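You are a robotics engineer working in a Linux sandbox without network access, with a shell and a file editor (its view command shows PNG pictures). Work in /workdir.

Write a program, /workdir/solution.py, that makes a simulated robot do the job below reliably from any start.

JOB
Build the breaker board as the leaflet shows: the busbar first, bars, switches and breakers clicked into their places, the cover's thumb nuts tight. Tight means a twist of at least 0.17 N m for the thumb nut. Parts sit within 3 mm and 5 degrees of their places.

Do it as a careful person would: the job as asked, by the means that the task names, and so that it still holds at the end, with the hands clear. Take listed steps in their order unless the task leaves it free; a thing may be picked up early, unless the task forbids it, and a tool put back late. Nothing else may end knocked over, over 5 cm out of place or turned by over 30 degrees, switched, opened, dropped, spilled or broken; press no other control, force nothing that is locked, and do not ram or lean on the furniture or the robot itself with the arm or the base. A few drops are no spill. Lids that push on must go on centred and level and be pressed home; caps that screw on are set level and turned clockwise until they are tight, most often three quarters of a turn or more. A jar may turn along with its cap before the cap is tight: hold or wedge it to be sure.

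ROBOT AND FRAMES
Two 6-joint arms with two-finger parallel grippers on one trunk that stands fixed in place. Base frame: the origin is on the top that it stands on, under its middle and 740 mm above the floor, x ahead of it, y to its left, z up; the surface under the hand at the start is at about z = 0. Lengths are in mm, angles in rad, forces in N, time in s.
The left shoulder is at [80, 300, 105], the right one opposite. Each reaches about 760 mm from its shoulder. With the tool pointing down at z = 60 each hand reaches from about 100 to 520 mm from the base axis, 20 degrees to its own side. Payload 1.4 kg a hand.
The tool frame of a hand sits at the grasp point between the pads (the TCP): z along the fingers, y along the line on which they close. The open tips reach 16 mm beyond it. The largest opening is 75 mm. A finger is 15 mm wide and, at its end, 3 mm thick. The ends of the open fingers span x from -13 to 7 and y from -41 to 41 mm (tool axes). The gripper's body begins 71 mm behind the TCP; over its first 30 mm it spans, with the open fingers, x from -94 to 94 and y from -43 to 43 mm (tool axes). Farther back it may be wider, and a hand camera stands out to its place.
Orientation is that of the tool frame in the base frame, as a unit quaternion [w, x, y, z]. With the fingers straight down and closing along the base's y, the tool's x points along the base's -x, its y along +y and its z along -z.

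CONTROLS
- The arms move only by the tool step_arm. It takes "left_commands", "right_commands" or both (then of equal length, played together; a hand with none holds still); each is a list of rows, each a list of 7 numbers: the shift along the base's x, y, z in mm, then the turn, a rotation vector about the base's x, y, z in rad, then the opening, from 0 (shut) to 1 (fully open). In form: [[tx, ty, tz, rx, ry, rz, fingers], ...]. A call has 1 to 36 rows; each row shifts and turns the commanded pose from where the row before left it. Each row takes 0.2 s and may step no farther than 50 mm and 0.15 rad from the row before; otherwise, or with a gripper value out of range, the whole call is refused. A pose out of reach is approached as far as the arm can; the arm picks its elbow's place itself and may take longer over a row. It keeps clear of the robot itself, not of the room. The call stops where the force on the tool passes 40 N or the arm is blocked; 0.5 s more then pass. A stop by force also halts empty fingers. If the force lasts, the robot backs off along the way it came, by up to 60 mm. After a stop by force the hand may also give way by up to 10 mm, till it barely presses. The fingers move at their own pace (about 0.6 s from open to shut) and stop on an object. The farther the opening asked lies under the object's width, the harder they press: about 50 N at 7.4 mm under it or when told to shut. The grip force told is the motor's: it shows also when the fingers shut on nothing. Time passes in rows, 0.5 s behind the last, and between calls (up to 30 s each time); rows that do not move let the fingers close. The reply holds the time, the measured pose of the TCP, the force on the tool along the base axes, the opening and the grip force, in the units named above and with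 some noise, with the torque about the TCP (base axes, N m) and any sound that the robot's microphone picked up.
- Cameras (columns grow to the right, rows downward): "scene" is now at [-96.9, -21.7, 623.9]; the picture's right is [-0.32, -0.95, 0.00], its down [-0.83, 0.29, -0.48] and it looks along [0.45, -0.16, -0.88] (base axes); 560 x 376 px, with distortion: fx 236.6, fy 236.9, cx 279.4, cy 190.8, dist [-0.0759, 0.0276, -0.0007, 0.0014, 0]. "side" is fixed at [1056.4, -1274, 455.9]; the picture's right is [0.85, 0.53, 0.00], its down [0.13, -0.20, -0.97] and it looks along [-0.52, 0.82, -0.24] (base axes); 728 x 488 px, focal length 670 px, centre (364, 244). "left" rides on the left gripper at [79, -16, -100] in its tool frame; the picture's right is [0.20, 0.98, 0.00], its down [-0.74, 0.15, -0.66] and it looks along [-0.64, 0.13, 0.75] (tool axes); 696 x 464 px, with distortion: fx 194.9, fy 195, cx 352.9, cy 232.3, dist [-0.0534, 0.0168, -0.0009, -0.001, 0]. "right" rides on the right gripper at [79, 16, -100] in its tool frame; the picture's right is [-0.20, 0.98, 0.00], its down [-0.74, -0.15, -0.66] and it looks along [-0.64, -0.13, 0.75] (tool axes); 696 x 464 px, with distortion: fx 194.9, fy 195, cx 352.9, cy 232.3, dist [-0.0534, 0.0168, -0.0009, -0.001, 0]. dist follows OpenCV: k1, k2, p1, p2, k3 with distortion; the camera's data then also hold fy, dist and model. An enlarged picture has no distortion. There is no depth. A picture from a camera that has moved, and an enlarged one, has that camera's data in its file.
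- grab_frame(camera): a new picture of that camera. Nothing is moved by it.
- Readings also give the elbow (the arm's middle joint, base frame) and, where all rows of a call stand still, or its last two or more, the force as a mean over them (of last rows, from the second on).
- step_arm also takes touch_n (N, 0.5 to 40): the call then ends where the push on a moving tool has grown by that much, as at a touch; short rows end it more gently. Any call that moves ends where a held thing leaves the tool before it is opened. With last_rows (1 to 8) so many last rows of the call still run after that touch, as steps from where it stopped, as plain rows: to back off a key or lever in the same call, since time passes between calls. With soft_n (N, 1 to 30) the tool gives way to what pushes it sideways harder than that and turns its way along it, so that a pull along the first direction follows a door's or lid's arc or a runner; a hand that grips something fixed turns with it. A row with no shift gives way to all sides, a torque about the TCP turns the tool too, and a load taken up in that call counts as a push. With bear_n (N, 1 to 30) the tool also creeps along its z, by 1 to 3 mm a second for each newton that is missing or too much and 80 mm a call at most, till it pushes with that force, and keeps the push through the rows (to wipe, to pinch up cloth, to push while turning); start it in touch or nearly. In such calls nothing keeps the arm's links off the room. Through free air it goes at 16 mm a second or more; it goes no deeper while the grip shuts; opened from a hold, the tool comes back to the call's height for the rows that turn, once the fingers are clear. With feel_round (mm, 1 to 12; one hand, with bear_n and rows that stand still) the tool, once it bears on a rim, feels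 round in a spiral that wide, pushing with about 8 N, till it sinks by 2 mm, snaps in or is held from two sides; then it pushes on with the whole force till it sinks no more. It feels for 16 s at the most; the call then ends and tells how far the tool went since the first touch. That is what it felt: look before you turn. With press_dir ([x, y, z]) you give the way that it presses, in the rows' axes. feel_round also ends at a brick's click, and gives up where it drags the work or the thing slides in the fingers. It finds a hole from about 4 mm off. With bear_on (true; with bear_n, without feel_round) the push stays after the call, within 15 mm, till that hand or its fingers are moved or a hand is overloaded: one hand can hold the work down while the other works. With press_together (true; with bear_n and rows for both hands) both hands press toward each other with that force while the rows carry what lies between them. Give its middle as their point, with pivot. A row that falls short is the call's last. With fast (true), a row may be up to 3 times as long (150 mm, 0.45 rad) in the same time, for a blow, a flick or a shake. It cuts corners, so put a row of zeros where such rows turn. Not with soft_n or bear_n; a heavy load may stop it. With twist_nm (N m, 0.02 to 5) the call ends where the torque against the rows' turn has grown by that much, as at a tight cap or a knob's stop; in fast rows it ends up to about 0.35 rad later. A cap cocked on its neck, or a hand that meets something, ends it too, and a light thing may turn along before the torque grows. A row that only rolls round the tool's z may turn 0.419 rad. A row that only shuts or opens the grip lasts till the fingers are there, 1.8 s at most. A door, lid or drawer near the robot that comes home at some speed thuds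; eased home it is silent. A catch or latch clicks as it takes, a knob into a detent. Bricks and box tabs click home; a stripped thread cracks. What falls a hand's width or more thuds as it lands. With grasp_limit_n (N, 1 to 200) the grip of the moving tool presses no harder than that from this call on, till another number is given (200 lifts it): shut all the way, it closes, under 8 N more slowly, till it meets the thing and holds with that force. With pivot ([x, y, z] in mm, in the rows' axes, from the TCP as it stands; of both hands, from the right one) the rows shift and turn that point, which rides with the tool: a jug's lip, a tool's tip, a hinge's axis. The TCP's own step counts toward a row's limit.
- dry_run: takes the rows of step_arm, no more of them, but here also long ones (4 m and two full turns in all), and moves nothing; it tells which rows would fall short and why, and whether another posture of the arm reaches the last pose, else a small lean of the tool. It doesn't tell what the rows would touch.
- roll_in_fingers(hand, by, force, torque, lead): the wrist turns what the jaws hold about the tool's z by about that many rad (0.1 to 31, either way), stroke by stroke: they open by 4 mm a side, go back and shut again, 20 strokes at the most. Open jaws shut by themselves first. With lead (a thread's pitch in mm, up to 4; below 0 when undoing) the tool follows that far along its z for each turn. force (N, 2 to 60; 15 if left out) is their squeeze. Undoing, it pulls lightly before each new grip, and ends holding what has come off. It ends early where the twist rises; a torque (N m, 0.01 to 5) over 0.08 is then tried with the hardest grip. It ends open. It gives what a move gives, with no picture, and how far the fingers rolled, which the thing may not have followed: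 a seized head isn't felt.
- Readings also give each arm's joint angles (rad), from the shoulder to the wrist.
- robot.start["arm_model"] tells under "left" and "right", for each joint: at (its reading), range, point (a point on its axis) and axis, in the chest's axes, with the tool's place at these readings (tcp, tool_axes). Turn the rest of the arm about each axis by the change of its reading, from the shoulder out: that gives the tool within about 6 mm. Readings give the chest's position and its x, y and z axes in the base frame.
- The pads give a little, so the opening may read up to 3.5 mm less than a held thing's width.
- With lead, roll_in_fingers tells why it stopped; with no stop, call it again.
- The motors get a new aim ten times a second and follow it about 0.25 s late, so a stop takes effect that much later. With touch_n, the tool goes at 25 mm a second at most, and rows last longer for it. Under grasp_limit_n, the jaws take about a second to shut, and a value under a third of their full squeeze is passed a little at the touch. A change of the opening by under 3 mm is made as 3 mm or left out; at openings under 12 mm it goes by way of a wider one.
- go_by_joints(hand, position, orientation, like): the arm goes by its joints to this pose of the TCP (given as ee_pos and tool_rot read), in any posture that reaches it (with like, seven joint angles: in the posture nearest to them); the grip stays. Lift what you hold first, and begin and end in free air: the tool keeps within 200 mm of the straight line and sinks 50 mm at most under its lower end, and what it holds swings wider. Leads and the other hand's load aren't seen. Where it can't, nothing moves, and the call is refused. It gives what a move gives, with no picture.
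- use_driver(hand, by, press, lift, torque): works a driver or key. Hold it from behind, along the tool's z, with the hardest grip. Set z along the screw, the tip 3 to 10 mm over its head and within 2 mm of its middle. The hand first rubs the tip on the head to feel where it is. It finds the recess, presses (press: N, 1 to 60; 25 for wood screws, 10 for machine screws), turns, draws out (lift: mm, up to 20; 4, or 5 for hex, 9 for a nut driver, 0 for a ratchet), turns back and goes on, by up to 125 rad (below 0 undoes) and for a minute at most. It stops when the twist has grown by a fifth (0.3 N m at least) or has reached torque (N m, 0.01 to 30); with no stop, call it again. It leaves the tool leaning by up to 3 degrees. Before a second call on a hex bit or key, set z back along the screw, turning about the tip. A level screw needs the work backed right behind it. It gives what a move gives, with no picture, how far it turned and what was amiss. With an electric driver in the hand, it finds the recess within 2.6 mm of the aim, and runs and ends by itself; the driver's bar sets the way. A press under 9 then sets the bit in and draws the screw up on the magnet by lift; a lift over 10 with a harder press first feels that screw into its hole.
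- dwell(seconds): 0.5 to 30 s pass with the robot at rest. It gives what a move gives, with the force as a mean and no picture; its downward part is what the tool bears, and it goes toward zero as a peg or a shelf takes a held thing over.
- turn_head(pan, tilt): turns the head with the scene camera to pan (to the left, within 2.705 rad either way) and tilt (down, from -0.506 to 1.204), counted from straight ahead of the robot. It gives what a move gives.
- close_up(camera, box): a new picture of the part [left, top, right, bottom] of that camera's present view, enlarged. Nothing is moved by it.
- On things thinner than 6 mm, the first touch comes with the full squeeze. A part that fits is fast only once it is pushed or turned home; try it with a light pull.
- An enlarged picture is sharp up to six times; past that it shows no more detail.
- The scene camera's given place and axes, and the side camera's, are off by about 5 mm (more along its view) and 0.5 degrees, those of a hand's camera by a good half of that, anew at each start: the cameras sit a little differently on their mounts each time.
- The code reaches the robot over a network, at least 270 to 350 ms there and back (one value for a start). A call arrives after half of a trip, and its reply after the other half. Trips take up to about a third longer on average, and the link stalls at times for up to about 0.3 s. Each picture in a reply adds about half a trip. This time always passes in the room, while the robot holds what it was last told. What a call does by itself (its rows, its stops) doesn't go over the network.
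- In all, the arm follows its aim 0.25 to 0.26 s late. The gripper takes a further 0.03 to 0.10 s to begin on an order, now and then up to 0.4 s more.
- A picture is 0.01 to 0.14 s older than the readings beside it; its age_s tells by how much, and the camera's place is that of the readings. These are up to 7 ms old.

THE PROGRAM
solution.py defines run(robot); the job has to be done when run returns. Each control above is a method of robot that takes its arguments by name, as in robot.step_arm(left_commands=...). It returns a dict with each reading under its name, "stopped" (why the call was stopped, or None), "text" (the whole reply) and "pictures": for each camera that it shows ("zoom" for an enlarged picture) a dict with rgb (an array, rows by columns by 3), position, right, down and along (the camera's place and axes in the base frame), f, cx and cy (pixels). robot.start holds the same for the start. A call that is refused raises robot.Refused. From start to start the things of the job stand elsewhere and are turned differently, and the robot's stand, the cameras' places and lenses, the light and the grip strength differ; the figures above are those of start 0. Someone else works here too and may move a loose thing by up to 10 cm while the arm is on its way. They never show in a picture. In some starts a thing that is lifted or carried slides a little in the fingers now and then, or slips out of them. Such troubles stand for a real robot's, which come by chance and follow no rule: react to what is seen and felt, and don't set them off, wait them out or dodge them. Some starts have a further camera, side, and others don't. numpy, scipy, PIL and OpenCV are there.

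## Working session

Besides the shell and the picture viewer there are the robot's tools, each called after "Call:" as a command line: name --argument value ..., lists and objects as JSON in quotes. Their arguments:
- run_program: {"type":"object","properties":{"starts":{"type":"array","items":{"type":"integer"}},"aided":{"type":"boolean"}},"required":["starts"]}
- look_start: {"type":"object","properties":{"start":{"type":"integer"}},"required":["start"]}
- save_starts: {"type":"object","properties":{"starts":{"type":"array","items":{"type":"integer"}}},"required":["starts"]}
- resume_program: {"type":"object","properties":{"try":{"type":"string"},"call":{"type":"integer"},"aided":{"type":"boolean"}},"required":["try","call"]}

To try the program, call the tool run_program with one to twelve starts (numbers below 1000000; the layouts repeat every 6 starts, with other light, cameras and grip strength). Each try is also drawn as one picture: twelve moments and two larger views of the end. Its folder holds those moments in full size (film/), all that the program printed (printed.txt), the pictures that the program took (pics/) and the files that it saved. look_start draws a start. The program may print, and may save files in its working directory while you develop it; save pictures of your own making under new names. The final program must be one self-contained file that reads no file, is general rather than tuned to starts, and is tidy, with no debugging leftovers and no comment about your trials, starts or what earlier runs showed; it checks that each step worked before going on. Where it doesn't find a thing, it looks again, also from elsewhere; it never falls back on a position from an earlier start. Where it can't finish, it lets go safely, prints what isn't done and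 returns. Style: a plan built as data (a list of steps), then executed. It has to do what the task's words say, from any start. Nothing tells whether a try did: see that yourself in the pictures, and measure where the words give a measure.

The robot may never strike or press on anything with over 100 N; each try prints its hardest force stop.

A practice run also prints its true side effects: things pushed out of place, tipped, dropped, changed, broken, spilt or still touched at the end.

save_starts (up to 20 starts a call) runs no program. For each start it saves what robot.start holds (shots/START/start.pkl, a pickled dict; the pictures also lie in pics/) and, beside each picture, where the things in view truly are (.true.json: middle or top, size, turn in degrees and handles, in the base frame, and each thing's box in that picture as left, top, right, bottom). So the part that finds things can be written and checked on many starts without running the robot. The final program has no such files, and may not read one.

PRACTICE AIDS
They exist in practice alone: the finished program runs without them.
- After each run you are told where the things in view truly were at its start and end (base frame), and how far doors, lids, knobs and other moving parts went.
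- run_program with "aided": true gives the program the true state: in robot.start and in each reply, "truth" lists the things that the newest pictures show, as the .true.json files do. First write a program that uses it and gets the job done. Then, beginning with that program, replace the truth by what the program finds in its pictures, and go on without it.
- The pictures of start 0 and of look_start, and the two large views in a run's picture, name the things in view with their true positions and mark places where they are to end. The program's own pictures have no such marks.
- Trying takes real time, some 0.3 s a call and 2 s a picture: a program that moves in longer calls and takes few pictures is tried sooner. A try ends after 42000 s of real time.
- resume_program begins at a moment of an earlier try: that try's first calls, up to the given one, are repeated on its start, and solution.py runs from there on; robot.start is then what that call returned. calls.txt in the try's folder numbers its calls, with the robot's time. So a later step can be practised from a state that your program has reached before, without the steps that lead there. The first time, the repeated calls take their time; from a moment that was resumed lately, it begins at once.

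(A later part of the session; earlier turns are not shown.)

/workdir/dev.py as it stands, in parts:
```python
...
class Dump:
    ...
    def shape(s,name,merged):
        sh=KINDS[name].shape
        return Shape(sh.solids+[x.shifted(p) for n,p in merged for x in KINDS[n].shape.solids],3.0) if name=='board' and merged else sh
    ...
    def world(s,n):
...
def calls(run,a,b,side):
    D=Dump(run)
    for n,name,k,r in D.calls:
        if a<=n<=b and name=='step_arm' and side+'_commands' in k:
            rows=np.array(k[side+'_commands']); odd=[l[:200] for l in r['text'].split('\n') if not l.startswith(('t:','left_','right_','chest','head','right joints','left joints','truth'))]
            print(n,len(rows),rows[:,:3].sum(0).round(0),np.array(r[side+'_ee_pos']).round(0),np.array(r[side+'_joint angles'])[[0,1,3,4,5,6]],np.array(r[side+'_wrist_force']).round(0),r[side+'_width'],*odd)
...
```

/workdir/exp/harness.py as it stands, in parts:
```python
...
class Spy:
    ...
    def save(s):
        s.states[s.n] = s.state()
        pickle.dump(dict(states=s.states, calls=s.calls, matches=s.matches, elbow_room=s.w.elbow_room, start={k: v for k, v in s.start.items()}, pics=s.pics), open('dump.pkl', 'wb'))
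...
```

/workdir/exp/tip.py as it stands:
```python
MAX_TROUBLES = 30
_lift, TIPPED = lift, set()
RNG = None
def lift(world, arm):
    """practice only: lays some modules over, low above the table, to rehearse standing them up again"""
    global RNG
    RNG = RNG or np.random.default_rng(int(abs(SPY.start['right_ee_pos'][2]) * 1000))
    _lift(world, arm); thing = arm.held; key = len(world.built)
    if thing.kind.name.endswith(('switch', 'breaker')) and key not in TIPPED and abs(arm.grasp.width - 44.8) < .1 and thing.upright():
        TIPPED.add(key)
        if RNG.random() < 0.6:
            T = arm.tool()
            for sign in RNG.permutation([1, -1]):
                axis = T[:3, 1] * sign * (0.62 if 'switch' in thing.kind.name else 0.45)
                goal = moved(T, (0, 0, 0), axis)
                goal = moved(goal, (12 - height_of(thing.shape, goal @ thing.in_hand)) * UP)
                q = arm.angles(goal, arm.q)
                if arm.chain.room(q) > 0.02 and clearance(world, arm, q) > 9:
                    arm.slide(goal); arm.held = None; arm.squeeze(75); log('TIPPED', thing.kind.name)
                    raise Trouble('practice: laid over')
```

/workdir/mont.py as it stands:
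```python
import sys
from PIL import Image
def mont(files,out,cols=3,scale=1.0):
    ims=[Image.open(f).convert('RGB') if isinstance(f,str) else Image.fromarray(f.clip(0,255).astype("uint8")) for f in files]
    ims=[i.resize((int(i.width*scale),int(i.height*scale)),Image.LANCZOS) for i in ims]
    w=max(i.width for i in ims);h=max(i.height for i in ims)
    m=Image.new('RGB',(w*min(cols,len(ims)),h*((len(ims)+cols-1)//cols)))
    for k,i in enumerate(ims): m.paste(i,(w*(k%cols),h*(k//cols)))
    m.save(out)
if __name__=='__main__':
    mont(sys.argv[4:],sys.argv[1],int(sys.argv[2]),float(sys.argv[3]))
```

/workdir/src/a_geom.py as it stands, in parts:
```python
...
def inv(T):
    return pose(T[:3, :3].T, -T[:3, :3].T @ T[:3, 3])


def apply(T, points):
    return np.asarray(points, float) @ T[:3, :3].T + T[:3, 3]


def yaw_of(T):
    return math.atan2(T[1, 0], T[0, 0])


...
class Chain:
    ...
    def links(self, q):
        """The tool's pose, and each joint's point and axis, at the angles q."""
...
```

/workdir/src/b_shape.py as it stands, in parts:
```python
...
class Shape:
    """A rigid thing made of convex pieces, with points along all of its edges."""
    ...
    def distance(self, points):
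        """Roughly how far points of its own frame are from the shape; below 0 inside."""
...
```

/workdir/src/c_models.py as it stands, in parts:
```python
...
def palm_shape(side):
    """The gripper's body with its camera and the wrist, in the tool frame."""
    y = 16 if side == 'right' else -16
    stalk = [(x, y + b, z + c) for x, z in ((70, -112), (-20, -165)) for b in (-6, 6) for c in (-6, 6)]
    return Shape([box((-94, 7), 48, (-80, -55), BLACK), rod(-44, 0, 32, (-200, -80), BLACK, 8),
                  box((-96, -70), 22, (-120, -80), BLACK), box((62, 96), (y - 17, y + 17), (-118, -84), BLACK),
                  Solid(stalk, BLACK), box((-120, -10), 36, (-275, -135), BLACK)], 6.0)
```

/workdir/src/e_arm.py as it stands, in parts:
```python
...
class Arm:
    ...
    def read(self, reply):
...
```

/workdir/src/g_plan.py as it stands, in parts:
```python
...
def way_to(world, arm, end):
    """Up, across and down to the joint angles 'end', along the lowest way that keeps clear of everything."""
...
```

Call:
run_program --starts '[84,85,86,87,88,89]' --aided true

```text
start 84: the program ran to its end; ended at 2864 s after 1538 calls; force stops 0; side effects: none; picture: runs/043_start84/film.png
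truly, at the start (base frame, mm): comb busbar middle [437.0, -408.0, 10.0], turned -21.0 degrees; breaker board cover middle [661.0, -305.0, 41.0], turned -43.0 degrees; blue neutral bar middle [491.0, -336.0, 10.0], turned -57.0 degrees; green earth bar middle [594.0, -419.0, 10.0], turned -34.0 degrees; black main switch middle [326.0, 147.0, 37.0], turned -11.0 degrees; orange safety switch middle [213.0, -238.0, 37.0], turned -66.0 degrees; red breaker middle [219.0, -54.0, 37.0], turned -54.0 degrees; yellow breaker middle [360.0, 1.0, 37.0], turned -58.0 degrees; yellow breaker middle [123.0, 44.0, 37.0], turned -71.0 degrees; blue breaker middle [126.0, -107.0, 37.0], turned -72.0 degrees; blue breaker middle [220.0, 194.0, 37.0], turned -43.0 degrees; green breaker middle [335.0, 50.0, 37.0], turned -49.0 degrees; thumb nut middle [300.0, -280.0, 9.0], turned -62.0 degrees; thumb nut middle [367.0, -284.0, 9.0], turned -48.0 degrees; torch middle [297.0, 410.0, 22.0], turned -25.0 degrees; leaflet middle [639.0, 34.0, 133.0], turned -44.0 degrees
truly, at the end (base frame, mm): comb busbar middle [385.0, -182.0, 14.0], turned -45.0 degrees; breaker board cover middle [411.0, -155.0, 55.0], turned -45.0 degrees; blue neutral bar middle [421.0, -76.0, 28.0], turned -45.0 degrees; green earth bar middle [489.0, -144.0, 28.0], turned -45.0 degrees; black main switch middle [359.0, -105.0, 62.0], turned -45.0 degrees; orange safety switch middle [385.0, -130.0, 62.0], turned -45.0 degrees; red breaker middle [404.0, -149.0, 62.0], turned -45.0 degrees; yellow breaker middle [416.0, -162.0, 62.0], turned -45.0 degrees; yellow breaker middle [429.0, -175.0, 62.0], turned -45.0 degrees; blue breaker middle [455.0, -200.0, 62.0], turned -45.0 degrees; blue breaker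 middle [442.0, -187.0, 62.0], turned -45.0 degrees; green breaker middle [467.0, -213.0, 62.0], turned -45.0 degrees; thumb nut middle [294.0, -127.0, 86.0], turned -46.0 degrees; thumb nut middle [526.0, -184.0, 86.0], turned -152.0 degrees; torch middle [297.0, 410.0, 22.0], turned -25.0 degrees; leaflet middle [639.0, 34.0, 133.0], turned -44.0 degrees
[209] TROUBLE practice: laid over
[251] TROUBLE the black main switch is not where it was
[341] TROUBLE practice: laid over
[526] TROUBLE practice: laid over
[660] TROUBLE practice: laid over
[796] TROUBLE practice: laid over
[943] TROUBLE practice: laid over
why None
calls 1538 pics 574 sim 2864s real 3570s cpu 483s built 14

start 85: the program ran to its end; ended at 2992 s after 1582 calls; force stops 0; side effects: none; picture: runs/043_start85/film.png
truly, at the start (base frame, mm): comb busbar middle [339.0, -476.0, 10.0], turned -59.0 degrees; breaker board cover middle [636.0, -340.0, 41.0], turned -42.0 degrees; blue neutral bar middle [468.0, -399.0, 10.0], turned -45.0 degrees; green earth bar middle [534.0, -513.0, 10.0], turned -39.0 degrees; black main switch middle [251.0, 72.0, 37.0], turned -30.0 degrees; orange safety switch middle [128.0, -158.0, 37.0], turned -37.0 degrees; red breaker middle [36.0, -86.0, 37.0], turned -53.0 degrees; yellow breaker middle [200.0, -57.0, 37.0], turned -27.0 degrees; yellow breaker middle [59.0, 113.0, 37.0], turned -73.0 degrees; blue breaker middle [240.0, -100.0, 37.0], turned -28.0 degrees; blue breaker middle [111.0, -2.0, 37.0], turned -29.0 degrees; green breaker middle [184.0, 124.0, 37.0], turned -67.0 degrees; thumb nut middle [266.0, -270.0, 9.0], turned -37.0 degrees; thumb nut middle [320.0, -323.0, 9.0], turned -39.0 degrees; torch middle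 [262.0, 375.0, 22.0], turned -25.0 degrees; leaflet middle [648.0, -26.0, 133.0], turned -46.0 degrees
truly, at the end (base frame, mm): comb busbar middle [349.0, -217.0, 14.0], turned -45.0 degrees; breaker board cover middle [375.0, -190.0, 55.0], turned -45.0 degrees; blue neutral bar middle [386.0, -112.0, 28.0], turned -45.0 degrees; green earth bar middle [454.0, -180.0, 28.0], turned -45.0 degrees; black main switch middle [324.0, -140.0, 62.0], turned -45.0 degrees; orange safety switch middle [349.0, -165.0, 62.0], turned -45.0 degrees; red breaker middle [368.0, -185.0, 62.0], turned -45.0 degrees; yellow breaker middle [381.0, -197.0, 62.0], turned -45.0 degrees; yellow breaker middle [394.0, -210.0, 62.0], turned -45.0 degrees; blue breaker middle [407.0, -223.0, 62.0], turned -45.0 degrees; blue breaker middle [419.0, -235.0, 62.0], turned -45.0 degrees; green breaker middle [432.0, -248.0, 62.0], turned -45.0 degrees; thumb nut middle [491.0, -219.0, 86.0], turned -161.0 degrees; thumb nut middle [259.0, -163.0, 86.0], turned -137.0 degrees; torch middle [262.0, 375.0, 22.0], turned -25.0 degrees; leaflet middle [648.0, -26.0, 133.0], turned -46.0 degrees
[192] TROUBLE practice: laid over
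[338] TROUBLE practice: laid over
[392] TROUBLE a part has slipped out of the fingers
[513] TROUBLE the fingers do not get round the red breaker
[542] TROUBLE the fingers do not get round the red breaker
[709] TROUBLE a part has slipped out of the fingers
[816] TROUBLE practice: laid over
[932] TROUBLE practice: laid over
[972] TROUBLE the arm was stopped on its way
[975] TROUBLE the arm was stopped on its way
[990] TROUBLE the blue breaker is not where it was
[1059] TROUBLE practice: laid over
[1154] TROUBLE a part has slipped out of the fingers
why None
calls 1582 pics 622 sim 2992s real 3642s cpu 604s built 14

start 86: the program ran to its end; ended at 2686 s after 1461 calls; force stops 0; side effects: none; picture: runs/043_start86/film.png
truly, at the start (base frame, mm): comb busbar middle [376.0, -443.0, 10.0], turned -40.0 degrees; breaker board cover middle [665.0, -325.0, 41.0], turned -51.0 degrees; blue neutral bar middle [430.0, -337.0, 10.0], turned -37.0 degrees; green earth bar middle [556.0, -447.0, 10.0], turned -52.0 degrees; black main switch middle [261.0, 43.0, 37.0], turned -41.0 degrees; orange safety switch middle [213.0, -216.0, 37.0], turned -62.0 degrees; red breaker middle [110.0, 21.0, 37.0], turned -65.0 degrees; yellow breaker middle [375.0, 37.0, 37.0], turned -46.0 degrees; yellow breaker middle [58.0, 90.0, 37.0], turned -66.0 degrees; blue breaker middle [153.0, -20.0, 37.0], turned -31.0 degrees; blue breaker middle [278.0, 195.0, 37.0], turned -63.0 degrees; green breaker middle [354.0, 105.0, 37.0], turned -45.0 degrees; thumb nut middle [288.0, -248.0, 9.0], turned -64.0 degrees; thumb nut middle [353.0, -311.0, 9.0], turned -60.0 degrees; torch middle [297.0, 410.0, 22.0], turned -25.0 degrees; leaflet middle [638.0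, 48.0, 133.0], turned -46.0 degrees
truly, at the end (base frame, mm): comb busbar middle [384.0, -181.0, 14.0], turned -45.0 degrees; breaker board cover middle [411.0, -155.0, 55.0], turned -45.0 degrees; blue neutral bar middle [421.0, -76.0, 28.0], turned -45.0 degrees; green earth bar middle [489.0, -144.0, 28.0], turned -45.0 degrees; black main switch middle [359.0, -105.0, 62.0], turned -45.0 degrees; orange safety switch middle [385.0, -130.0, 62.0], turned -45.0 degrees; red breaker middle [404.0, -149.0, 62.0], turned -45.0 degrees; yellow breaker middle [416.0, -162.0, 62.0], turned -45.0 degrees; yellow breaker middle [429.0, -175.0, 62.0], turned -45.0 degrees; blue breaker middle [442.0, -187.0, 62.0], turned -45.0 degrees; blue breaker middle [455.0, -200.0, 62.0], turned -45.0 degrees; green breaker middle [467.0, -213.0, 62.0], turned -45.0 degrees; thumb nut middle [294.0, -127.0, 86.0], turned -71.0 degrees; thumb nut middle [526.0, -184.0, 86.0], turned -129.0 degrees; torch middle [297.0, 410.0, 22.0], turned -25.0 degrees; leaflet middle [638.0, 48.0, 133.0], turned -46.0 degrees
[175] TROUBLE practice: laid over
[319] TROUBLE practice: laid over
[586] TROUBLE practice: laid over
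[655] TROUBLE the arm was stopped on its way
[812] TROUBLE practice: laid over
[962] TROUBLE practice: laid over
why None
calls 1461 pics 547 sim 2685s real 3338s cpu 447s built 14

start 87: the program ran to its end; ended at 2851 s after 1512 calls; force stops 0; side effects: none; picture: runs/043_start87/film.png
truly, at the start (base frame, mm): comb busbar middle [418.0, -408.0, 10.0], turned -59.0 degrees; breaker board cover middle [700.0, -302.0, 41.0], turned -52.0 degrees; blue neutral bar middle [506.0, -327.0, 10.0], turned -72.0 degrees; green earth bar middle [575.0, -491.0, 10.0], turned -14.0 degrees; black main switch middle [353.0, 155.0, 37.0], turned -73.0 degrees; orange safety switch middle [176.0, -94.0, 37.0], turned -67.0 degrees; red breaker middle [133.0, 23.0, 37.0], turned -64.0 degrees; yellow breaker middle [402.0, 74.0, 37.0], turned -40.0 degrees; yellow breaker middle [84.0, -78.0, 37.0], turned -41.0 degrees; blue breaker middle [240.0, 24.0, 37.0], turned -28.0 degrees; blue breaker middle [120.0, 130.0, 37.0], turned -67.0 degrees; green breaker middle [202.0, 101.0, 37.0], turned -59.0 degrees; thumb nut middle [259.0, -195.0, 9.0], turned -23.0 degrees; thumb nut middle [280.0, -247.0, 9.0], turned -27.0 degrees; torch middle [297.0, 410.0, 22.0], turned -25.0 degrees; leaflet middle [656.0, 61.0, 133.0], turned -46.0 degrees
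truly, at the end (base frame, mm): comb busbar middle [384.0, -182.0, 14.0], turned -45.0 degrees; breaker board cover middle [411.0, -155.0, 55.0], turned -45.0 degrees; blue neutral bar middle [421.0, -76.0, 28.0], turned -45.0 degrees; green earth bar middle [489.0, -144.0, 28.0], turned -45.0 degrees; black main switch middle [359.0, -105.0, 62.0], turned -45.0 degrees; orange safety switch middle [385.0, -130.0, 62.0], turned -45.0 degrees; red breaker middle [404.0, -149.0, 62.0], turned -45.0 degrees; yellow breaker middle [416.0, -162.0, 62.0], turned -45.0 degrees; yellow breaker middle [429.0, -175.0, 62.0], turned -45.0 degrees; blue breaker middle [455.0, -200.0, 62.0], turned -45.0 degrees; blue breaker middle [442.0, -187.0, 62.0], turned -45.0 degrees; green breaker middle [467.0, -213.0, 62.0], turned -45.0 degrees; thumb nut middle [526.0, -184.0, 86.0], turned -132.0 degrees; thumb nut middle [294.0, -127.0, 86.0], turned -14.0 degrees; torch middle [297.0, 410.0, 22.0], turned -25.0 degrees; leaflet middle [661.0, 59.0, 133.0], turned -46.0 degrees
[186] TROUBLE practice: laid over
[218] TROUBLE a part has slipped out of the fingers
[245] TROUBLE a part has slipped out of the fingers
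[544] TROUBLE practice: laid over
[765] TROUBLE practice: laid over
[937] TROUBLE practice: laid over
[1051] TROUBLE practice: laid over
why None
calls 1512 pics 575 sim 2851s real 3487s cpu 530s built 14

start 88: the program ran to its end; ended at 2868 s after 1633 calls; force stops 0; side effects: none; picture: runs/043_start88/film.png
truly, at the start (base frame, mm): comb busbar middle [410.0, -455.0, 10.0], turned -76.0 degrees; breaker board cover middle [675.0, -326.0, 41.0], turned -45.0 degrees; blue neutral bar middle [496.0, -322.0, 10.0], turned -52.0 degrees; green earth bar middle [567.0, -396.0, 10.0], turned -73.0 degrees; black main switch middle [302.0, 95.0, 37.0], turned -63.0 degrees; orange safety switch middle [176.0, -131.0, 37.0], turned -34.0 degrees; red breaker middle [117.0, 18.0, 37.0], turned -65.0 degrees; yellow breaker middle [347.0, 23.0, 37.0], turned -73.0 degrees; yellow breaker middle [67.0, 110.0, 37.0], turned -11.0 degrees; blue breaker middle [97.0, -111.0, 37.0], turned -46.0 degrees; blue breaker middle [166.0, -4.0, 37.0], turned -43.0 degrees; green breaker middle [213.0, 140.0, 37.0], turned -41.0 degrees; thumb nut middle [275.0, -78.0, 9.0], turned -57.0 degrees; thumb nut middle [297.0, -233.0, 9.0], turned -47.0 degrees; torch middle [297.0, 410.0, 22.0], turned -25.0 degrees; leaflet middle [700.0, -44.0, 133.0], turned -47.0 degrees
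truly, at the end (base frame, mm): comb busbar middle [384.0, -182.0, 14.0], turned -45.0 degrees; breaker board cover middle [411.0, -155.0, 55.0], turned -45.0 degrees; blue neutral bar middle [421.0, -76.0, 28.0], turned -45.0 degrees; green earth bar middle [489.0, -144.0, 28.0], turned -45.0 degrees; black main switch middle [359.0, -105.0, 62.0], turned -45.0 degrees; orange safety switch middle [385.0, -130.0, 62.0], turned -45.0 degrees; red breaker middle [404.0, -149.0, 62.0], turned -45.0 degrees; yellow breaker middle [416.0, -162.0, 62.0], turned -45.0 degrees; yellow breaker middle [429.0, -175.0, 62.0], turned -45.0 degrees; blue breaker middle [442.0, -187.0, 62.0], turned -45.0 degrees; blue breaker middle [455.0, -200.0, 62.0], turned -45.0 degrees; green breaker middle [467.0, -213.0, 62.0], turned -45.0 degrees; thumb nut middle [526.0, -184.0, 86.0], turned -73.0 degrees; thumb nut middle [294.0, -127.0, 86.0], turned -28.0 degrees; torch middle [297.0, 410.0, 22.0], turned -25.0 degrees
[222] TROUBLE practice: laid over
[428] TROUBLE practice: laid over
[795] TROUBLE practice: laid over
[999] TROUBLE practice: laid over
why None
calls 1633 pics 549 sim 2868s real 3492s cpu 415s built 14

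start 89: the program ran to its end; ended at 2961 s after 1570 calls; force stops 0; side effects: none; picture: runs/043_start89/film.png
truly, at the start (base frame, mm): comb busbar middle [472.0, -414.0, 10.0], turned -22.0 degrees; breaker board cover middle [673.0, -363.0, 41.0], turned -47.0 degrees; blue neutral bar middle [502.0, -354.0, 10.0], turned -45.0 degrees; green earth bar middle [596.0, -449.0, 10.0], turned -49.0 degrees; black main switch middle [388.0, 103.0, 37.0], turned -14.0 degrees; orange safety switch middle [193.0, -221.0, 37.0], turned -75.0 degrees; red breaker middle [133.0, 12.0, 37.0], turned -58.0 degrees; yellow breaker middle [257.0, -43.0, 37.0], turned -45.0 degrees; yellow breaker middle [49.0, 95.0, 37.0], turned -30.0 degrees; blue breaker middle [189.0, -6.0, 37.0], turned -47.0 degrees; blue breaker middle [135.0, 103.0, 37.0], turned -60.0 degrees; green breaker middle [243.0, 146.0, 37.0], turned -74.0 degrees; thumb nut middle [302.0, -237.0, 9.0], turned -45.0 degrees; thumb nut middle [323.0, -296.0, 9.0], turned -54.0 degrees; torch middle [297.0, 410.0, 22.0], turned -25.0 degrees; leaflet middle [739.0, -100.0, 133.0], turned -49.0 degrees
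truly, at the end (base frame, mm): comb busbar middle [384.0, -181.0, 14.0], turned -45.0 degrees; breaker board cover middle [410.0, -154.0, 55.0], turned -45.0 degrees; blue neutral bar middle [421.0, -76.0, 28.0], turned -45.0 degrees; green earth bar middle [489.0, -144.0, 28.0], turned -45.0 degrees; black main switch middle [359.0, -105.0, 62.0], turned -45.0 degrees; orange safety switch middle [385.0, -130.0, 62.0], turned -45.0 degrees; red breaker middle [404.0, -149.0, 62.0], turned -45.0 degrees; yellow breaker middle [429.0, -175.0, 62.0], turned -45.0 degrees; yellow breaker middle [416.0, -162.0, 62.0], turned -45.0 degrees; blue breaker middle [455.0, -200.0, 62.0], turned -45.0 degrees; blue breaker middle [442.0, -187.0, 62.0], turned -45.0 degrees; green breaker middle [467.0, -213.0, 62.0], turned -45.0 degrees; thumb nut middle [526.0, -184.0, 86.0], turned -101.0 degrees; thumb nut middle [294.0, -127.0, 86.0], turned -35.0 degrees; torch middle [297.0, 410.0, 22.0], turned -25.0 degrees
[209] TROUBLE practice: laid over
[354] TROUBLE practice: laid over
[545] TROUBLE practice: laid over
[704] TROUBLE the yellow breaker stands the other way round
[771] TROUBLE practice: laid over
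[883] TROUBLE practice: laid over
[1104] TROUBLE practice: laid over
why None
calls 1570 pics 588 sim 2961s real 3683s cpu 518s built 14
```

```bash
cd /workdir; cp -r src src_bak6; for s in 84 85 86 87 88 89; do echo $s moves $(grep -c MOVE runs/043_start$s/log.txt) tipped $(grep -c TIPPED runs/043_start$s/log.txt) detours $(grep -c detour runs/043_start$s/log.txt) lying $(grep MOVE runs/043_start$s/log.txt | grep -cE 'tilt (4[4-9]|[5-9][0-9]|1[0-9][0-9]) '); done; ./lg 043 85 932 1000 'match|truth|find' | cut -c1-250; ./lg 043 86 630 680 'match|truth|find' | cut -c1-250; grep -n "truth leaflet" runs/043_start87/log.txt | cut -c1-100
```

```text
84 moves 31 tipped 6 detours 0 lying 8
85 moves 35 tipped 5 detours 3 lying 8
86 moves 30 tipped 5 detours 2 lying 7
87 moves 35 tipped 5 detours 2 lying 11
88 moves 31 tipped 4 detours 0 lying 7
89 moves 36 tipped 6 detours 4 lying 9
[932] TIPPED blue breaker 
[932] TROUBLE practice: laid over 
[934] travel right [233. -597. 121.] height 170 spare 1.0 margins [13. 22.] 
[947] STEP 9 blue breaker t=1659 
[947] MOVE blue breaker [110. 16.3] right cost 14.2 tip [-2. 0. 57.] tilt 53 lean 0 w 45 [100. -110.] 
[947] travel right [196. -21. 55.] height 170 spare 1 margins [22. 20.] 
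[962] at grasp [0.1 -0. -1. -0.1 -0.5 0.1] [-1. 0.1 0.2] 
[970] in hand [0. -0.6 0.5 -0.7 0.5 0.4] 44.4 
[970] travel right [91. -112. 94.] height 300 spare -43.4 margins [22 22] 
[970] detour 254 58 
[971] travel right [90. -112. 95.] height 300 spare -50.5 margins [22 22] 
[971] detour 260 39 
[972] TROUBLE the arm was stopped on its way 
[973] travel right [2. 125. 94.] height 300 spare -6.5 margins [22. 16.] 
[973] detour 78 14 
[974] travel right [2. 125. 94.] height 300 spare -5.6 margins [22. 16.] 
[975] TROUBLE the arm was stopped on its way 
[976] travel right [108. 65. 94.] height 300 spare -3.9 margins [22 22] 
[985] put down [-9. -2.6 3.6 -2. 4.7 0.2] [-0.1 -1.6 3.4] 
[990] surprise 67 
[990] TROUBLE the blue breaker is not where it was 
[992] travel right [233. -597. 122.] height 200 spare 1 margins [22 22] 
[645] at grasp [-0.3 -0.5 -0.6 -0.3 -0.4 0.1] [-0.2 -0.5 0.1] 
[653] in hand [-0.1 0.4 -0.2 0.5 -0.5 0.4] 44.3 
[653] travel right [180. -110. 95.] height 300 spare -37.5 margins [22 22] 
[653] detour 291 36 
[654] travel right [181. -110. 96.] height 0 spare 0.1 margins [22 22] 
[655] TROUBLE the arm was stopped on its way 
[656] travel right [248. -329. 95.] height 300 spare -19.4 margins [22 22] 
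[656] detour 190 62 
[665] put down [6.7 2.6 1.4 2.6 -3.7 -0.7] [-0.5 0.3 2.5] 
[679] travel right [228. -589. 120.] height 0 spare 0.0 margins [19. 22.] 
16:[1]       truth leaflet [656.0, 61.0, 133.0] -46.0 {'tilt': 0, 'foot_top_z': [0.0, 265.0]}
207:[218]       truth leaflet [661.0, 59.0, 133.0] -46.0 {'tilt': 0, 'foot_top_z': [0.0, 265.0]}
```

```bash
cd /workdir && python3 - <<'E'
exec(open('dev.py').read())
calls('043_start85',970,985,'right'); calls('043_start86',653,658,'right'); calls('043_start87',186,222,'left');calls('043_start87',186,222,'right')
E
./lg 043 87 186 250 'match|find' | cut -c1-200 | grep -v "truth.*\(breaker\|bar\|nut\|torch\|orange\)"
```

```text
971 36 [-522.   70.   87.] [-82. 251. 115.] [ 1.85  0.66  1.12  0.74  1.41 -1.37] [-0.  0. -0.] 44.4 right hand out of reach, approached as far as the arm can: row 23 (row 23: the arm would meet the robot's body; short by 22.0 mm and 0.052 rad)
972 36 [ 109. -364.  -33.] [-82. 252. 115.] [ 1.85  0.66  1.12  0.74  1.41 -1.37] [-0. -0. -0.] 44.4 right hand out of reach, approached as far as the arm can: row 2 (row 2: the arm would meet the robot's body; short by 39.0 mm and 0.07 rad)
973 5 [-0.  1. 17.] [-82. 255. 128.] [ 1.85  0.69  1.02  0.81  1.42 -1.36] [ 2. -4. -2.] 44.4
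974 18 [  70. -125.  -46.] [-80. 255. 128.] [ 1.85  0.69  1.02  0.82  1.44 -1.36] [ 0. -0. -1.] 44.4 right hand out of reach, approached as far as the arm can: row 2 (row 2: the arm would meet the robot's body; short by 19.0 mm and 0.087 rad)
975 17 [  64. -121.  -46.] [-80. 254. 128.] [ 1.86  0.69  1.02  0.82  1.45 -1.35] [ 1. -1. -2.] 44.4 right hand out of reach, approached as far as the arm can: row 2 (row 2: the arm would meet the robot's body; short by 20.0 mm and 0.122 rad)
976 5 [-0.  1. 17.] [-79. 252. 145.] [ 1.86  0.71  0.91  0.93  1.46 -1.36] [ 1. -4. -2.] 44.4
977 36 [ 174. -179.  -43.] [ 92.  76. 100.] [1.05 0.34 1.95 0.79 0.64 1.62] [-1.  0. -0.] 44.4
978 1 [0. 0. 0.] [ 92.  76. 100.] [1.05 0.34 1.95 0.79 0.64 1.62] [-0.  0. -0.] 44.4
981 5 [  2.  -1. -18.] [95. 75. 81.] [1.04 0.36 2.01 0.68 0.63 1.62] [-0.  0.  0.] 44.4
982 7 [-0.  1. -8.] [94. 75. 78.] [1.04 0.38 2.01 0.67 0.61 1.62] [-1. -1.  1.] 44.4
983 5 [-1.  1. -3.] [94. 75. 78.] [1.03 0.4  2.01 0.67 0.58 1.61] [-1. -2.  2.] 44.4
984 5 [-1. -0. -1.] [93. 76. 78.] [1.03 0.41 2.01 0.67 0.56 1.61] [-1. -1.  2.] 44.4
985 5 [-0.  0. -2.] [92. 76. 78.] [1.03 0.42 2.01 0.66 0.54 1.61] [-0. -3.  2.] 44.4
654 36 [  34. -261.   36.] [ 196. -188.  100.] [ 1.67 -0.07  2.51  1.26  2.42 -0.86] [ 1. -2. -1.] 44.3 right hand out of reach, approached as far as the arm can: row 33 (row 33: the arm would meet the robot's body; short by 7.0 mm and 0.07 rad)
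655 7 [-25.  94.  -1.] [ 186. -144.   99.] [ 1.74 -0.02  2.43  1.2   2.43 -1.  ] [ 0. -0. -2.] 44.3 right hand out of reach, approached as far as the arm can: row 3 (row 3: the arm would meet the robot's body; short by 17.0 mm and 0.052 rad)
656 5 [-0.  1. 31.] [ 185. -138.  124.] [ 1.74 -0.08  2.36  1.29  2.43 -1.02] [ 0. -1. -2.] 44.3
657 36 [  97. -277.   26.] [ 278. -411.  154.] [ 0.18 -0.13  2.17  1.17  2.42 -0.93] [ 0. -1. -2.] 44.3
658 36 [ -8.  78. -47.] [ 274. -340.  111.] [-0.68  0.16  1.96  1.4   1.04  0.54] [-0.  0. -1.] 44.3
186 3 [0. 0. 0.] [347. 155.  89.] [ 0.12 -0.19  2.38  0.33  0.67 -0.95] [ 1. -2. -0.] 74.7
187 3 [0. 0. 0.] [347. 156.  89.] [ 0.12 -0.19  2.38  0.33  0.67 -0.95] [ 2. -1.  0.] 74.7
188 5 [ 6. -1. 38.] [352. 155. 118.] [ 0.12 -0.23  2.3   0.42  0.67 -0.95] [ 0. -0. -2.] 74.7
189 20 [ 42. 139. -33.] [396. 289. 108.] [0.01 0.41 1.4  1.33 1.54 0.03] [ 1. -0.  1.] 74.7
201 18 [-65. -92. -19.] [333. 205.  78.] [ 0.11 -0.2   2.27  0.67  0.96 -1.05] [ 2.  1. -0.] 60.7
204 3 [ -2.  -6. -29.] [331. 194.  58.] [ 0.15 -0.17  2.32  0.58  0.96 -1.03] [-1.  1.  1.] 60.7
205 2 [ 8.  1. 16.] [335. 194.  66.] [ 0.15 -0.19  2.32  0.57  0.96 -1.02] [2. 0. 0.] 60.7
206 2 [ -7.   2. -14.] [334. 196.  60.] [ 0.15 -0.17  2.33  0.57  0.97 -1.02] [-0.  0.  0.] 60.7
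209 6 [  3. -17. -25.] [335. 180.  36.] [ 0.21 -0.11  2.38  0.43  0.99 -0.96] [-0.  1.  1.] 60.7
210 2 [ 9. -3. 18.] [339. 179.  42.] [ 0.21 -0.13  2.37  0.43  0.99 -0.96] [1. 0. 1.] 60.7
211 2 [ -5.   1. -13.] [337. 179.  36.] [ 0.21 -0.11  2.38  0.42  0.99 -0.95] [-0.  1.  1.] 60.7
212 2 [ 3. -1. 12.] [338. 179.  40.] [ 0.21 -0.12  2.37  0.43  0.99 -0.95] [ 1. -0. -1.] 60.7
213 2 [ -2.   1. -12.] [338. 179.  38.] [ 0.21 -0.12  2.38  0.42  0.99 -0.95] [-1. -1.  0.] 60.7
214 3 [0. 0. 0.] [337. 179.  38.] [ 0.21 -0.12  2.38  0.42  0.99 -0.95] [-0.  2.  3.] 44.6
215 5 [ 4. -1. 41.] [331. 181.  58.] [ 0.2  -0.17  2.33  0.54  0.99 -0.95] [-0. -0. -4.] 44.6
218 29 [-18. -75.  23.] [322. 104. 103.] [0.17 0.5  1.72 1.33 0.72 0.92] [0. 1. 1.] 14.0 the left forearm leant on something, up to 7 N stopped in row 29 (left hand): the held thing left the tool; the commanded pose is now the measured one
219 3 [0. 0. 0.] [322. 103. 104.] [0.18 0.5  1.72 1.33 0.72 0.92] [ 0. -0.  0.] 21.1
220 5 [ 0. -0. 35.] [321. 104. 127.] [0.18 0.47 1.67 1.42 0.72 0.92] [ 1. -0. -1.] 21.1
221 21 [ 75. 194. -28.] [399. 291. 113.] [0.01 0.43 1.35 1.36 1.55 0.02] [ 1. -1.  1.] 21.1
[186] truth black main switch [347.0, 157.0, 18.0] 110.0 {'tilt': 90, 'foot_top_z': [0.0, 35.0]} 
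[186] TIPPED black main switch 
[186] TROUBLE practice: laid over 
[188] travel left [389. 298. 104.] height 120 spare -0.7 margins [8. 19.] 
[200] STEP 3 black main switch t=310 
[200] MOVE black main switch [354.5 121.9] left cost 16.8 tip [-2. 0. 57.] tilt 53 lean 0 w 45 [310. 100.] 
[200] travel left [323. 210. 64.] height 0 spare 0.0 margins [22. 21.] 
[213] at grasp [0.5 -0. 0.8 -0.1 -0. -0.2] [-1.3 -0.8 0. ] 
[214] truth black main switch [348.0, 157.0, 18.0] 156.0 {'tilt': 90, 'foot_top_z': [0.0, 35.0]} 
[215] truth black main switch [339.0, 159.0, 36.0] -11.0 {'tilt': 89, 'foot_top_z': [17.0, 55.0]} 
[217] in hand [1.4 -0.9 -0.9 -1. -0.2 -0.3] 44.6 
[217] travel left [315. 108. 95.] height 120 spare 1.0 margins [20. 22.] 
[218] truth black main switch [358.0, 149.0, 18.0] -122.0 {'tilt': 90, 'foot_top_z': [0.0, 35.0]} 
[218] truth leaflet [661.0, 59.0, 133.0] -46.0 {'tilt': 0, 'foot_top_z': [0.0, 265.0]} 
[218] ! step_arm stopped in row 29 (left hand): the held thing left the tool; the commanded pose is now the measured one ['the left forearm leant on something, up to 7 N'
[218] TROUBLE a part has slipped out of the fingers 
[220] travel left [390. 296. 105.] height 145 spare 1.0 margins [-1. 17.] 
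[232] STEP 3 black main switch t=385 
[232] MOVE black main switch [332. 118.8] left cost 17.5 tip [2. 0. 55.] tilt 58 lean 0 w 45 [310. 100.] 
[232] travel left [381. 191. 67.] height 95 spare -0.3 margins [18. 20.] 
[240] at grasp [-0. -0.1 0.7 -0.1 -0.3 0.2] [0.9 -0.3 -1. ] 
[241] truth black main switch [358.0, 149.0, 18.0] -28.0 {'tilt': 90, 'foot_top_z': [0.0, 36.0]} 
[242] truth black main switch [361.0, 149.0, 37.0] -10.0 {'tilt': 90, 'foot_top_z': [18.0, 55.0]} 
[244] truth black main switch [361.0, 149.0, 37.0] -9.0 {'tilt': 90, 'foot_top_z': [19.0, 55.0]} 
[244] in hand [-0.6 0.1 -0.2 0.1 0.7 -0. ] 44.6 
[244] travel left [309. 111. 92.] height 145 spare -0.4 margins [19. 22.] 
[245] truth black main switch [359.0, 149.0, 18.0] -127.0 {'tilt': 90, 'foot_top_z': [0.0, 35.0]} 
[245] ! step_arm stopped in row 5 (left hand): the held thing left the tool; the commanded pose is now the measured one ['stopped in row 5 (left hand): the held thing lef
[245] TROUBLE a part has slipped out of the fingers 
[247] travel left [390. 295. 107.] height 170 spare 1.0 margins [-2. 16.] 
```

```bash
cd /workdir && grep -ho "\(would meet[^;]*;\|[a-z ]*leant on[^']*\)" runs/0[2-4]*/log.txt | sort | uniq -c | sort -rn | head; grep -l "leant on" runs/0[2-4]*/log.txt | tr '\n' ' '; cat > /tmp/g6.py <<'E'
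exec(open('/workdir/dev.py').read())
def log(*a): pass
for f in sorted(glob.glob('runs/04[0-3]_*')+glob.glob('runs/03[0-9]_*')):
    try: D=Dump(f.split('/')[1])
    except Exception as e: continue
    last=None
    for n,name,k,r in D.calls:
        t=r.get('text','')
        if ('would meet' in t or 'leant on' in t) and n in D.states and (last is None or n>last+3):
            last=n
            try: w=D.world(n)
            except Exception as e: print(f,n,'?'); continue
            arm=w.arms[0 if 'right_commands' in k else 1]; T,P,_=arm.chain.links(arm.q)
            pole=Shape(w.stand.solids[:3],8); feet=Shape(w.stand.solids[3:],8); leaf=[x for x in w.fixed if x.kind.name=='leaflet'][0]
            segs=[np.linspace(P[1],P[2],8)[3:],np.linspace(P[2],P[3],10),np.linspace(P[3],P[4],4),np.linspace(P[4],P[5],4)]
            pal=apply(T,palm_shape(arm.side).skin)
            print(f[5:],n,arm.side[0],arm.q,'pole',[round(pole.distance(s).min()) for s in segs+[pal]],'feet',[round(feet.distance(s).min()) for s in segs+[pal]],'leaf',[round(leaf.shape.distance(apply(inv(leaf.T),s)).min()) for s in segs+[pal]],re.findall(r"would meet the [\w']+ ?\w*|\w+ leant on[^\n]*",t)[:1])
print(apply(inv(T),P))
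E
python3 /tmp/g6.py | cut -c1-240
```

```text
      1 the left forearm leant on something, up to 7 N
runs/043_start87/log.txt 036_start49 682 l [ 1.25 -0.77  2.74  0.78  2.09  0.98] pole [300, 192, 144, 144, 110] feet [46, 115, 79, 68, 17] leaf [487, 357, 299, 299, 215] ["would meet the robot's body"]
036_start49 704 l [ 1.27 -0.76  2.74  0.78  2.11  0.99] pole [300, 189, 142, 142, 109] feet [47, 114, 78, 69, 18] leaf [486, 356, 298, 298, 215] ["would meet the robot's body"]
036_start49 728 l [ 1.26 -0.76  2.74  0.78  2.1   0.99] pole [300, 189, 142, 142, 109] feet [47, 114, 78, 69, 18] leaf [486, 355, 298, 298, 214] ["would meet the robot's body"]
036_start49 750 l [ 1.27 -0.76  2.73  0.8   2.11  1.  ] pole [300, 189, 142, 142, 110] feet [47, 115, 79, 68, 18] leaf [486, 356, 298, 298, 215] ["would meet the robot's body"]
036_start49 773 l [ 1.26 -0.76  2.73  0.79  2.1   0.99] pole [300, 189, 142, 142, 110] feet [47, 115, 79, 68, 18] leaf [486, 355, 298, 298, 215] ["would meet the robot's body"]
036_start49 798 l [ 1.25 -0.79  2.74  0.79  2.09  0.98] pole [302, 194, 146, 146, 111] feet [44, 116, 80, 65, 17] leaf [489, 360, 301, 301, 217] ["would meet the robot's body"]
040_start67 327 r [ 1.58 -0.21  2.19  1.03  1.53  0.1 ] pole [255, 135, 98, 98, 16] feet [76, 180, 167, 165, 37] leaf [576, 491, 431, 431, 337] ["would meet the robot's body"]
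040_start67 368 r [ 1.59 -0.2   2.17  1.05  1.53  0.1 ] pole [254, 133, 96, 96, 15] feet [76, 183, 169, 166, 37] leaf [576, 492, 432, 432, 339] ["would meet the robot's body"]
043_start84 876 l [1.12 0.65 1.58 1.   0.67 1.44] pole [178, 170, 200, 168, 78] feet [55, 163, 223, 199, 103] leaf [277, 318, 315, 315, 187] ['forearm leant on something, up to 4 N']
043_start84 880 l [1.12 0.66 1.57 1.   0.66 1.44] pole [178, 169, 200, 170, 80] feet [54, 162, 223, 198, 102] leaf [277, 318, 316, 316, 187] ['forearm leant on something, up to 5 N']
043_start85 513 r [ 1.57 -0.19  2.15  1.05  1.53  0.07] pole [253, 137, 100, 100, 17] feet [76, 187, 172, 170, 41] leaf [572, 487, 427, 427, 333] ["would meet the robot's body"]
043_start85 542 r [ 1.58 -0.18  2.13  1.08  1.54  0.07] pole [252, 135, 98, 98, 16] feet [76, 191, 175, 172, 43] leaf [571, 488, 428, 428, 335] ["would meet the robot's body"]
043_start85 971 r [ 1.85  0.66  1.12  0.74  1.41 -1.37] pole [128, 28, 95, 153, 38] feet [54, 173, 143, 126, 20] leaf [525, 442, 426, 451, 367] ["would meet the robot's body"]
043_start85 975 r [ 1.86  0.69  1.02  0.82  1.45 -1.35] pole [121, 28, 99, 156, 43] feet [52, 168, 155, 129, 31] leaf [523, 448, 432, 455, 367] ["would meet the robot's body"]
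043_start86 654 r [ 1.67 -0.06  2.51  1.26  2.42 -0.86] pole [239, 100, 65, 65, 33] feet [78, 113, 142, 98, 46] leaf [598, 493, 458, 458, 375] ["would meet the robot's body"]
043_start87 218 l [0.17 0.5  1.72 1.33 0.72 0.92] pole [258, 296, 424, 379, 279] feet [64, 166, 320, 285, 211] leaf [253, 64, 58, 58, 21] ['forearm leant on something, up to 7 N']
043_start89 273 l [1.83 0.56 1.43 1.34 2.58 1.89] pole [151, 30, 76, 70, 10] feet [61, 169, 151, 151, 96] leaf [456, 440, 548, 497, 408] ["would meet the robot's body"]
[[  18.47  400.11  -50.81]
 [ -13.13  377.1   -74.15]
 [-180.79  220.54 -204.88]
 [-103.47  -19.52 -205.74]
 [ -31.59  -37.53 -166.38]
 [ -43.94    0.05 -131.08]]
```

```bash
cd /workdir && cat > /tmp/g7.py <<'E'
exec(open('/workdir/dev.py').read())
def log(*a): pass
def show(w,arm,q):
    T,P,_=arm.chain.links(q); segs=[np.linspace(P[2],P[3],10),np.linspace(P[3],P[4],4),np.linspace(P[4],P[5],4),apply(T,palm_shape(arm.side).skin)]
    print(q,[min([(round(t.shape.distance(apply(inv(t.T),s)).min()),t.kind.name[:6]) for t in w.fixed+w.loose if t is not arm.held]+[(round(s[:,2].min()),'table')]) for s in segs],P[3].round(),P[4].round())
D=Dump('043_start87'); w=D.world(217); arm=w.arms[1]; q1=D.world(218).arms[1].q
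print([ (t.T[:3,3],np.degrees(yaw_of(t.T))) for t in w.fixed])
for q in way_to(w,arm,q1)[::3]: show(w,arm,q)
D=Dump('043_start84')
for n in (870,876,880): w=D.world(n); show(w,w.arms[1],w.arms[1].q)
calls('043_start84',868,884,'left')
E
python3 /tmp/g7.py | cut -c1-220; ./lg 043 84 850 890 'match|truth|find' | cut -c1-200; python3 - <<'E'
import glob,json
print(glob.glob('/workdir/runs/043_start84/film/*')[:20])
E
```

```text
[(array([646.62,  60.97,   0.  ]), np.float64(-45.650616352343334)), (array([ 404.21, -154.33,    0.  ]), np.float64(-45.16188234794181)), (array([ 378.4, -180. ,    4. ]), np.float64(-45.16209817422996)), (array([415.74
[ 0.2  -0.19  2.27  0.62  0.99 -0.95] [(194, 'leafle'), (139, 'leafle'), (139, 'leafle'), (75, 'table')] [268. 257. 298.] [334. 243. 247.]
[ 0.2  -0.23  2.08  0.85  0.99 -0.95] [(195, 'leafle'), (139, 'leafle'), (139, 'leafle'), (90, 'leafle')] [268. 257. 352.] [333. 243. 302.]
[ 0.2  -0.12  2.02  0.94  0.95 -0.66] [(175, 'leafle'), (123, 'leafle'), (123, 'leafle'), (83, 'leafle')] [295. 252. 346.] [354. 240. 287.]
[ 0.2  -0.01  1.95  1.02  0.91 -0.36] [(156, 'leafle'), (108, 'leafle'), (108, 'leafle'), (68, 'leafle')] [323. 248. 336.] [373. 238. 270.]
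[ 0.19  0.1   1.89  1.11  0.86 -0.06] [(135, 'leafle'), (94, 'leafle'), (94, 'leafle'), (56, 'leafle')] [349. 244. 323.] [391. 236. 251.]
[0.19 0.21 1.82 1.2  0.82 0.23] [(114, 'leafle'), (81, 'leafle'), (81, 'leafle'), (45, 'leafle')] [376. 241. 307.] [408. 235. 230.]
[0.18 0.32 1.76 1.28 0.78 0.53] [(91, 'leafle'), (70, 'leafle'), (70, 'leafle'), (30, 'leafle')] [401. 238. 288.] [423. 234. 207.]
[0.18 0.43 1.7  1.37 0.74 0.82] [(70, 'leafle'), (61, 'leafle'), (61, 'leafle'), (35, 'leafle')] [424. 235. 266.] [436. 233. 183.]
[0.17 0.5  1.72 1.33 0.72 0.92] [(64, 'leafle'), (58, 'leafle'), (58, 'leafle'), (21, 'leafle')] [432. 234. 238.] [440. 233. 155.]
[ 1.25  0.21  1.98  0.35  1.19 -0.52] [(190, 'board'), (142, 'board'), (140, 'board'), (54, 'table')] [158.   6. 268.] [181. -64. 229.]
[1.12 0.65 1.58 1.   0.67 1.44] [(123, 'board'), (55, 'board'), (55, 'board'), (28, 'table')] [240. -69. 210.] [254. -98. 132.]
[1.12 0.66 1.57 1.   0.66 1.44] [(123, 'board'), (53, 'board'), (53, 'board'), (28, 'table')] [241. -70. 210.] [ 255. -100.  132.]
868 5 [ 2. -6. 40.] [ 150. -103.   51.] [ 1.25  0.21  1.98  0.35  1.19 -0.52] [ 0.  0. -3.] 44.4
871 30 [-57. -13.  21.] [  91. -122.   95.] [1.12 0.6  1.52 1.08 0.71 1.44] [-0.  0.  0.] 44.4
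874 5 [  0.   4. -22.] [  91. -120.   74.] [1.12 0.63 1.58 1.   0.68 1.44] [-0.  0.  0.] 44.4
875 7 [-0. -1. -8.] [  90. -120.   68.] [1.12 0.65 1.58 1.   0.67 1.44] [-2.  2.  0.] 44.4
876 4 [-1. -0. -2.] [  90. -120.   68.] [1.12 0.65 1.58 1.   0.67 1.44] [-3.  2.  0.] 44.4 the left forearm leant on something, up to 4 N
877 4 [-0.  0. -3.] [  90. -121.   68.] [1.12 0.66 1.58 1.   0.67 1.44] [-2.  2.  0.] 44.4 the left forearm leant on something, up to 5 N
878 4 [-0.  0. -3.] [  90. -121.   68.] [1.12 0.66 1.58 1.   0.67 1.44] [-2.  2.  1.] 44.4 the left forearm leant on something, up to 5 N
879 4 [-0. -0. -3.] [  90. -123.   68.] [1.12 0.67 1.57 1.   0.66 1.44] [-2.  2.  2.] 44.4 the left forearm leant on something, up to 8 N
880 8 [ 2. -4. 23.] [  91. -123.   69.] [1.12 0.66 1.57 1.   0.66 1.44] [-1.  1. -0.] 44.4 the left forearm leant on something, up to 5 N
881 3 [0. 0. 0.] [  91. -124.   70.] [1.12 0.66 1.57 1.   0.65 1.44] [-1.  1. -0.] 60.4
882 5 [22.  7. 10.] [ 109. -116.   88.] [1.07 0.66 1.5  1.13 0.65 1.35] [-3.  2. -1.] 60.4
[853] MOVE blue breaker [148.7 -149.3] left cost 10.8 tip [-2. 0. 57.] tilt 53 lean 0 w 45 [100. -110.] 
[853] travel right [230. -598. 122.] height 95 spare 1.0 margins [18. 22.] 
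[855] travel left [180. -61. 55.] height 200 spare 1 margins [22 22] 
[866] at grasp [-1.3 -0.3 -0.1 0.1 -0.5 0. ] [0.3 -0.1 -0.1] 
[870] in hand [-0.8 0.1 1. 0.3 0.4 -0.3] 44.4 
[870] travel left [110. -106. 94.] height 120 spare 1.0 margins [21. 22.] 
[879] put down [-3. -0.5 0.9 1.3 1. -0. ] [-1.9 2.5 0.4] 
[884] MOVE blue breaker [97.8 -111.9] right cost 1.7 tip [4. 0. 50.] tilt 10 lean 0 w 45 direct 
[884] travel left [405. 303. 112.] height 200 spare 1.0 margins [14. 22.] 
[886] travel right [91. -114. 110.] height 0 spare -0.8 margins [22. 20.] 
['/workdir/runs/043_start84/film/11_2864s.png', '/workdir/runs/043_start84/film/06_975s.png', '/workdir/runs/043_start84/film/07_1319s.png', '/workdir/runs/043_start84/film/00_0s.png', '/workdir/runs/043_start84/film/10_2678s.png', '/workdir/runs/043_start84/film/05_810s.png', '/workdir/runs/043_start84/film/09_1956s.png', '/workdir/runs/043_start84/film/02_175s.png', '/workdir/runs/043_start84/film/08_1629s.png', '/workdir/runs/043_start84/film/04_442s.png', '/workdir/runs/043_start84/film/01_84s.png', '/workdir/runs/043_start84/film/03_279s.png']
```

```bash
cd /workdir && cat > /tmp/g8.py <<'E'
exec(open('/workdir/dev.py').read())
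def log(*a): pass
out=[]
for f in sorted(glob.glob('runs/043_*')+glob.glob('runs/03[5-9]_*')+glob.glob('runs/041_start8[13]')):
    try: D=Dump(f.split('/')[1]); w=D.world(30) if 30 in D.states else D.world(min(D.states))
    except Exception as e: continue
    rows=[]
    for n,st in D.states.items():
        for arm,a in zip(w.arms,st['arms']):
            T,P,A=arm.chain.links(a['q']); out_=A[4]*np.sign(A[4]@(P[4]-P[5]))
            rows.append((round(P[4][2]),round(P[3][2]),round(out_[2],2),n,arm.side[0]))
    rows.sort(); print(f[5:],rows[0],min(r[1] for r in rows))
E
python3 /tmp/g8.py; python3 - <<'E'
from PIL import Image
im=Image.open('/workdir/start0/pics/000_side.png'); print(im.size); im.crop((150,60,520,300)).resize((1110,720),Image.LANCZOS).save('/workdir/pics/t.png')
E
```

```text
035_start57 (150, 224, np.float64(0.0), 214, 'l') 224
036_start49 (199, 253, np.float64(0.37), 729, 'l') 253
037_start49 (121, 198, np.float64(-0.09), 787, 'r') 198
039_start59 (112, 195, np.float64(-0.41), 1035, 'l') 195
041_start81 (190, 264, np.float64(-0.0), 59, 'r') 258
041_start83 (168, 248, np.float64(-0.19), 592, 'r') 233
043_start84 (100, 184, np.float64(-0.53), 246, 'l') 184
043_start85 (113, 197, np.float64(-0.45), 905, 'r') 196
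043_start86 (102, 184, np.float64(-0.65), 665, 'r') 184
043_start87 (104, 187, np.float64(-0.59), 917, 'r') 187
043_start88 (101, 185, np.float64(-0.41), 524, 'l') 185
043_start89 (110, 193, np.float64(-0.37), 1031, 'r') 193
(728, 488)
```

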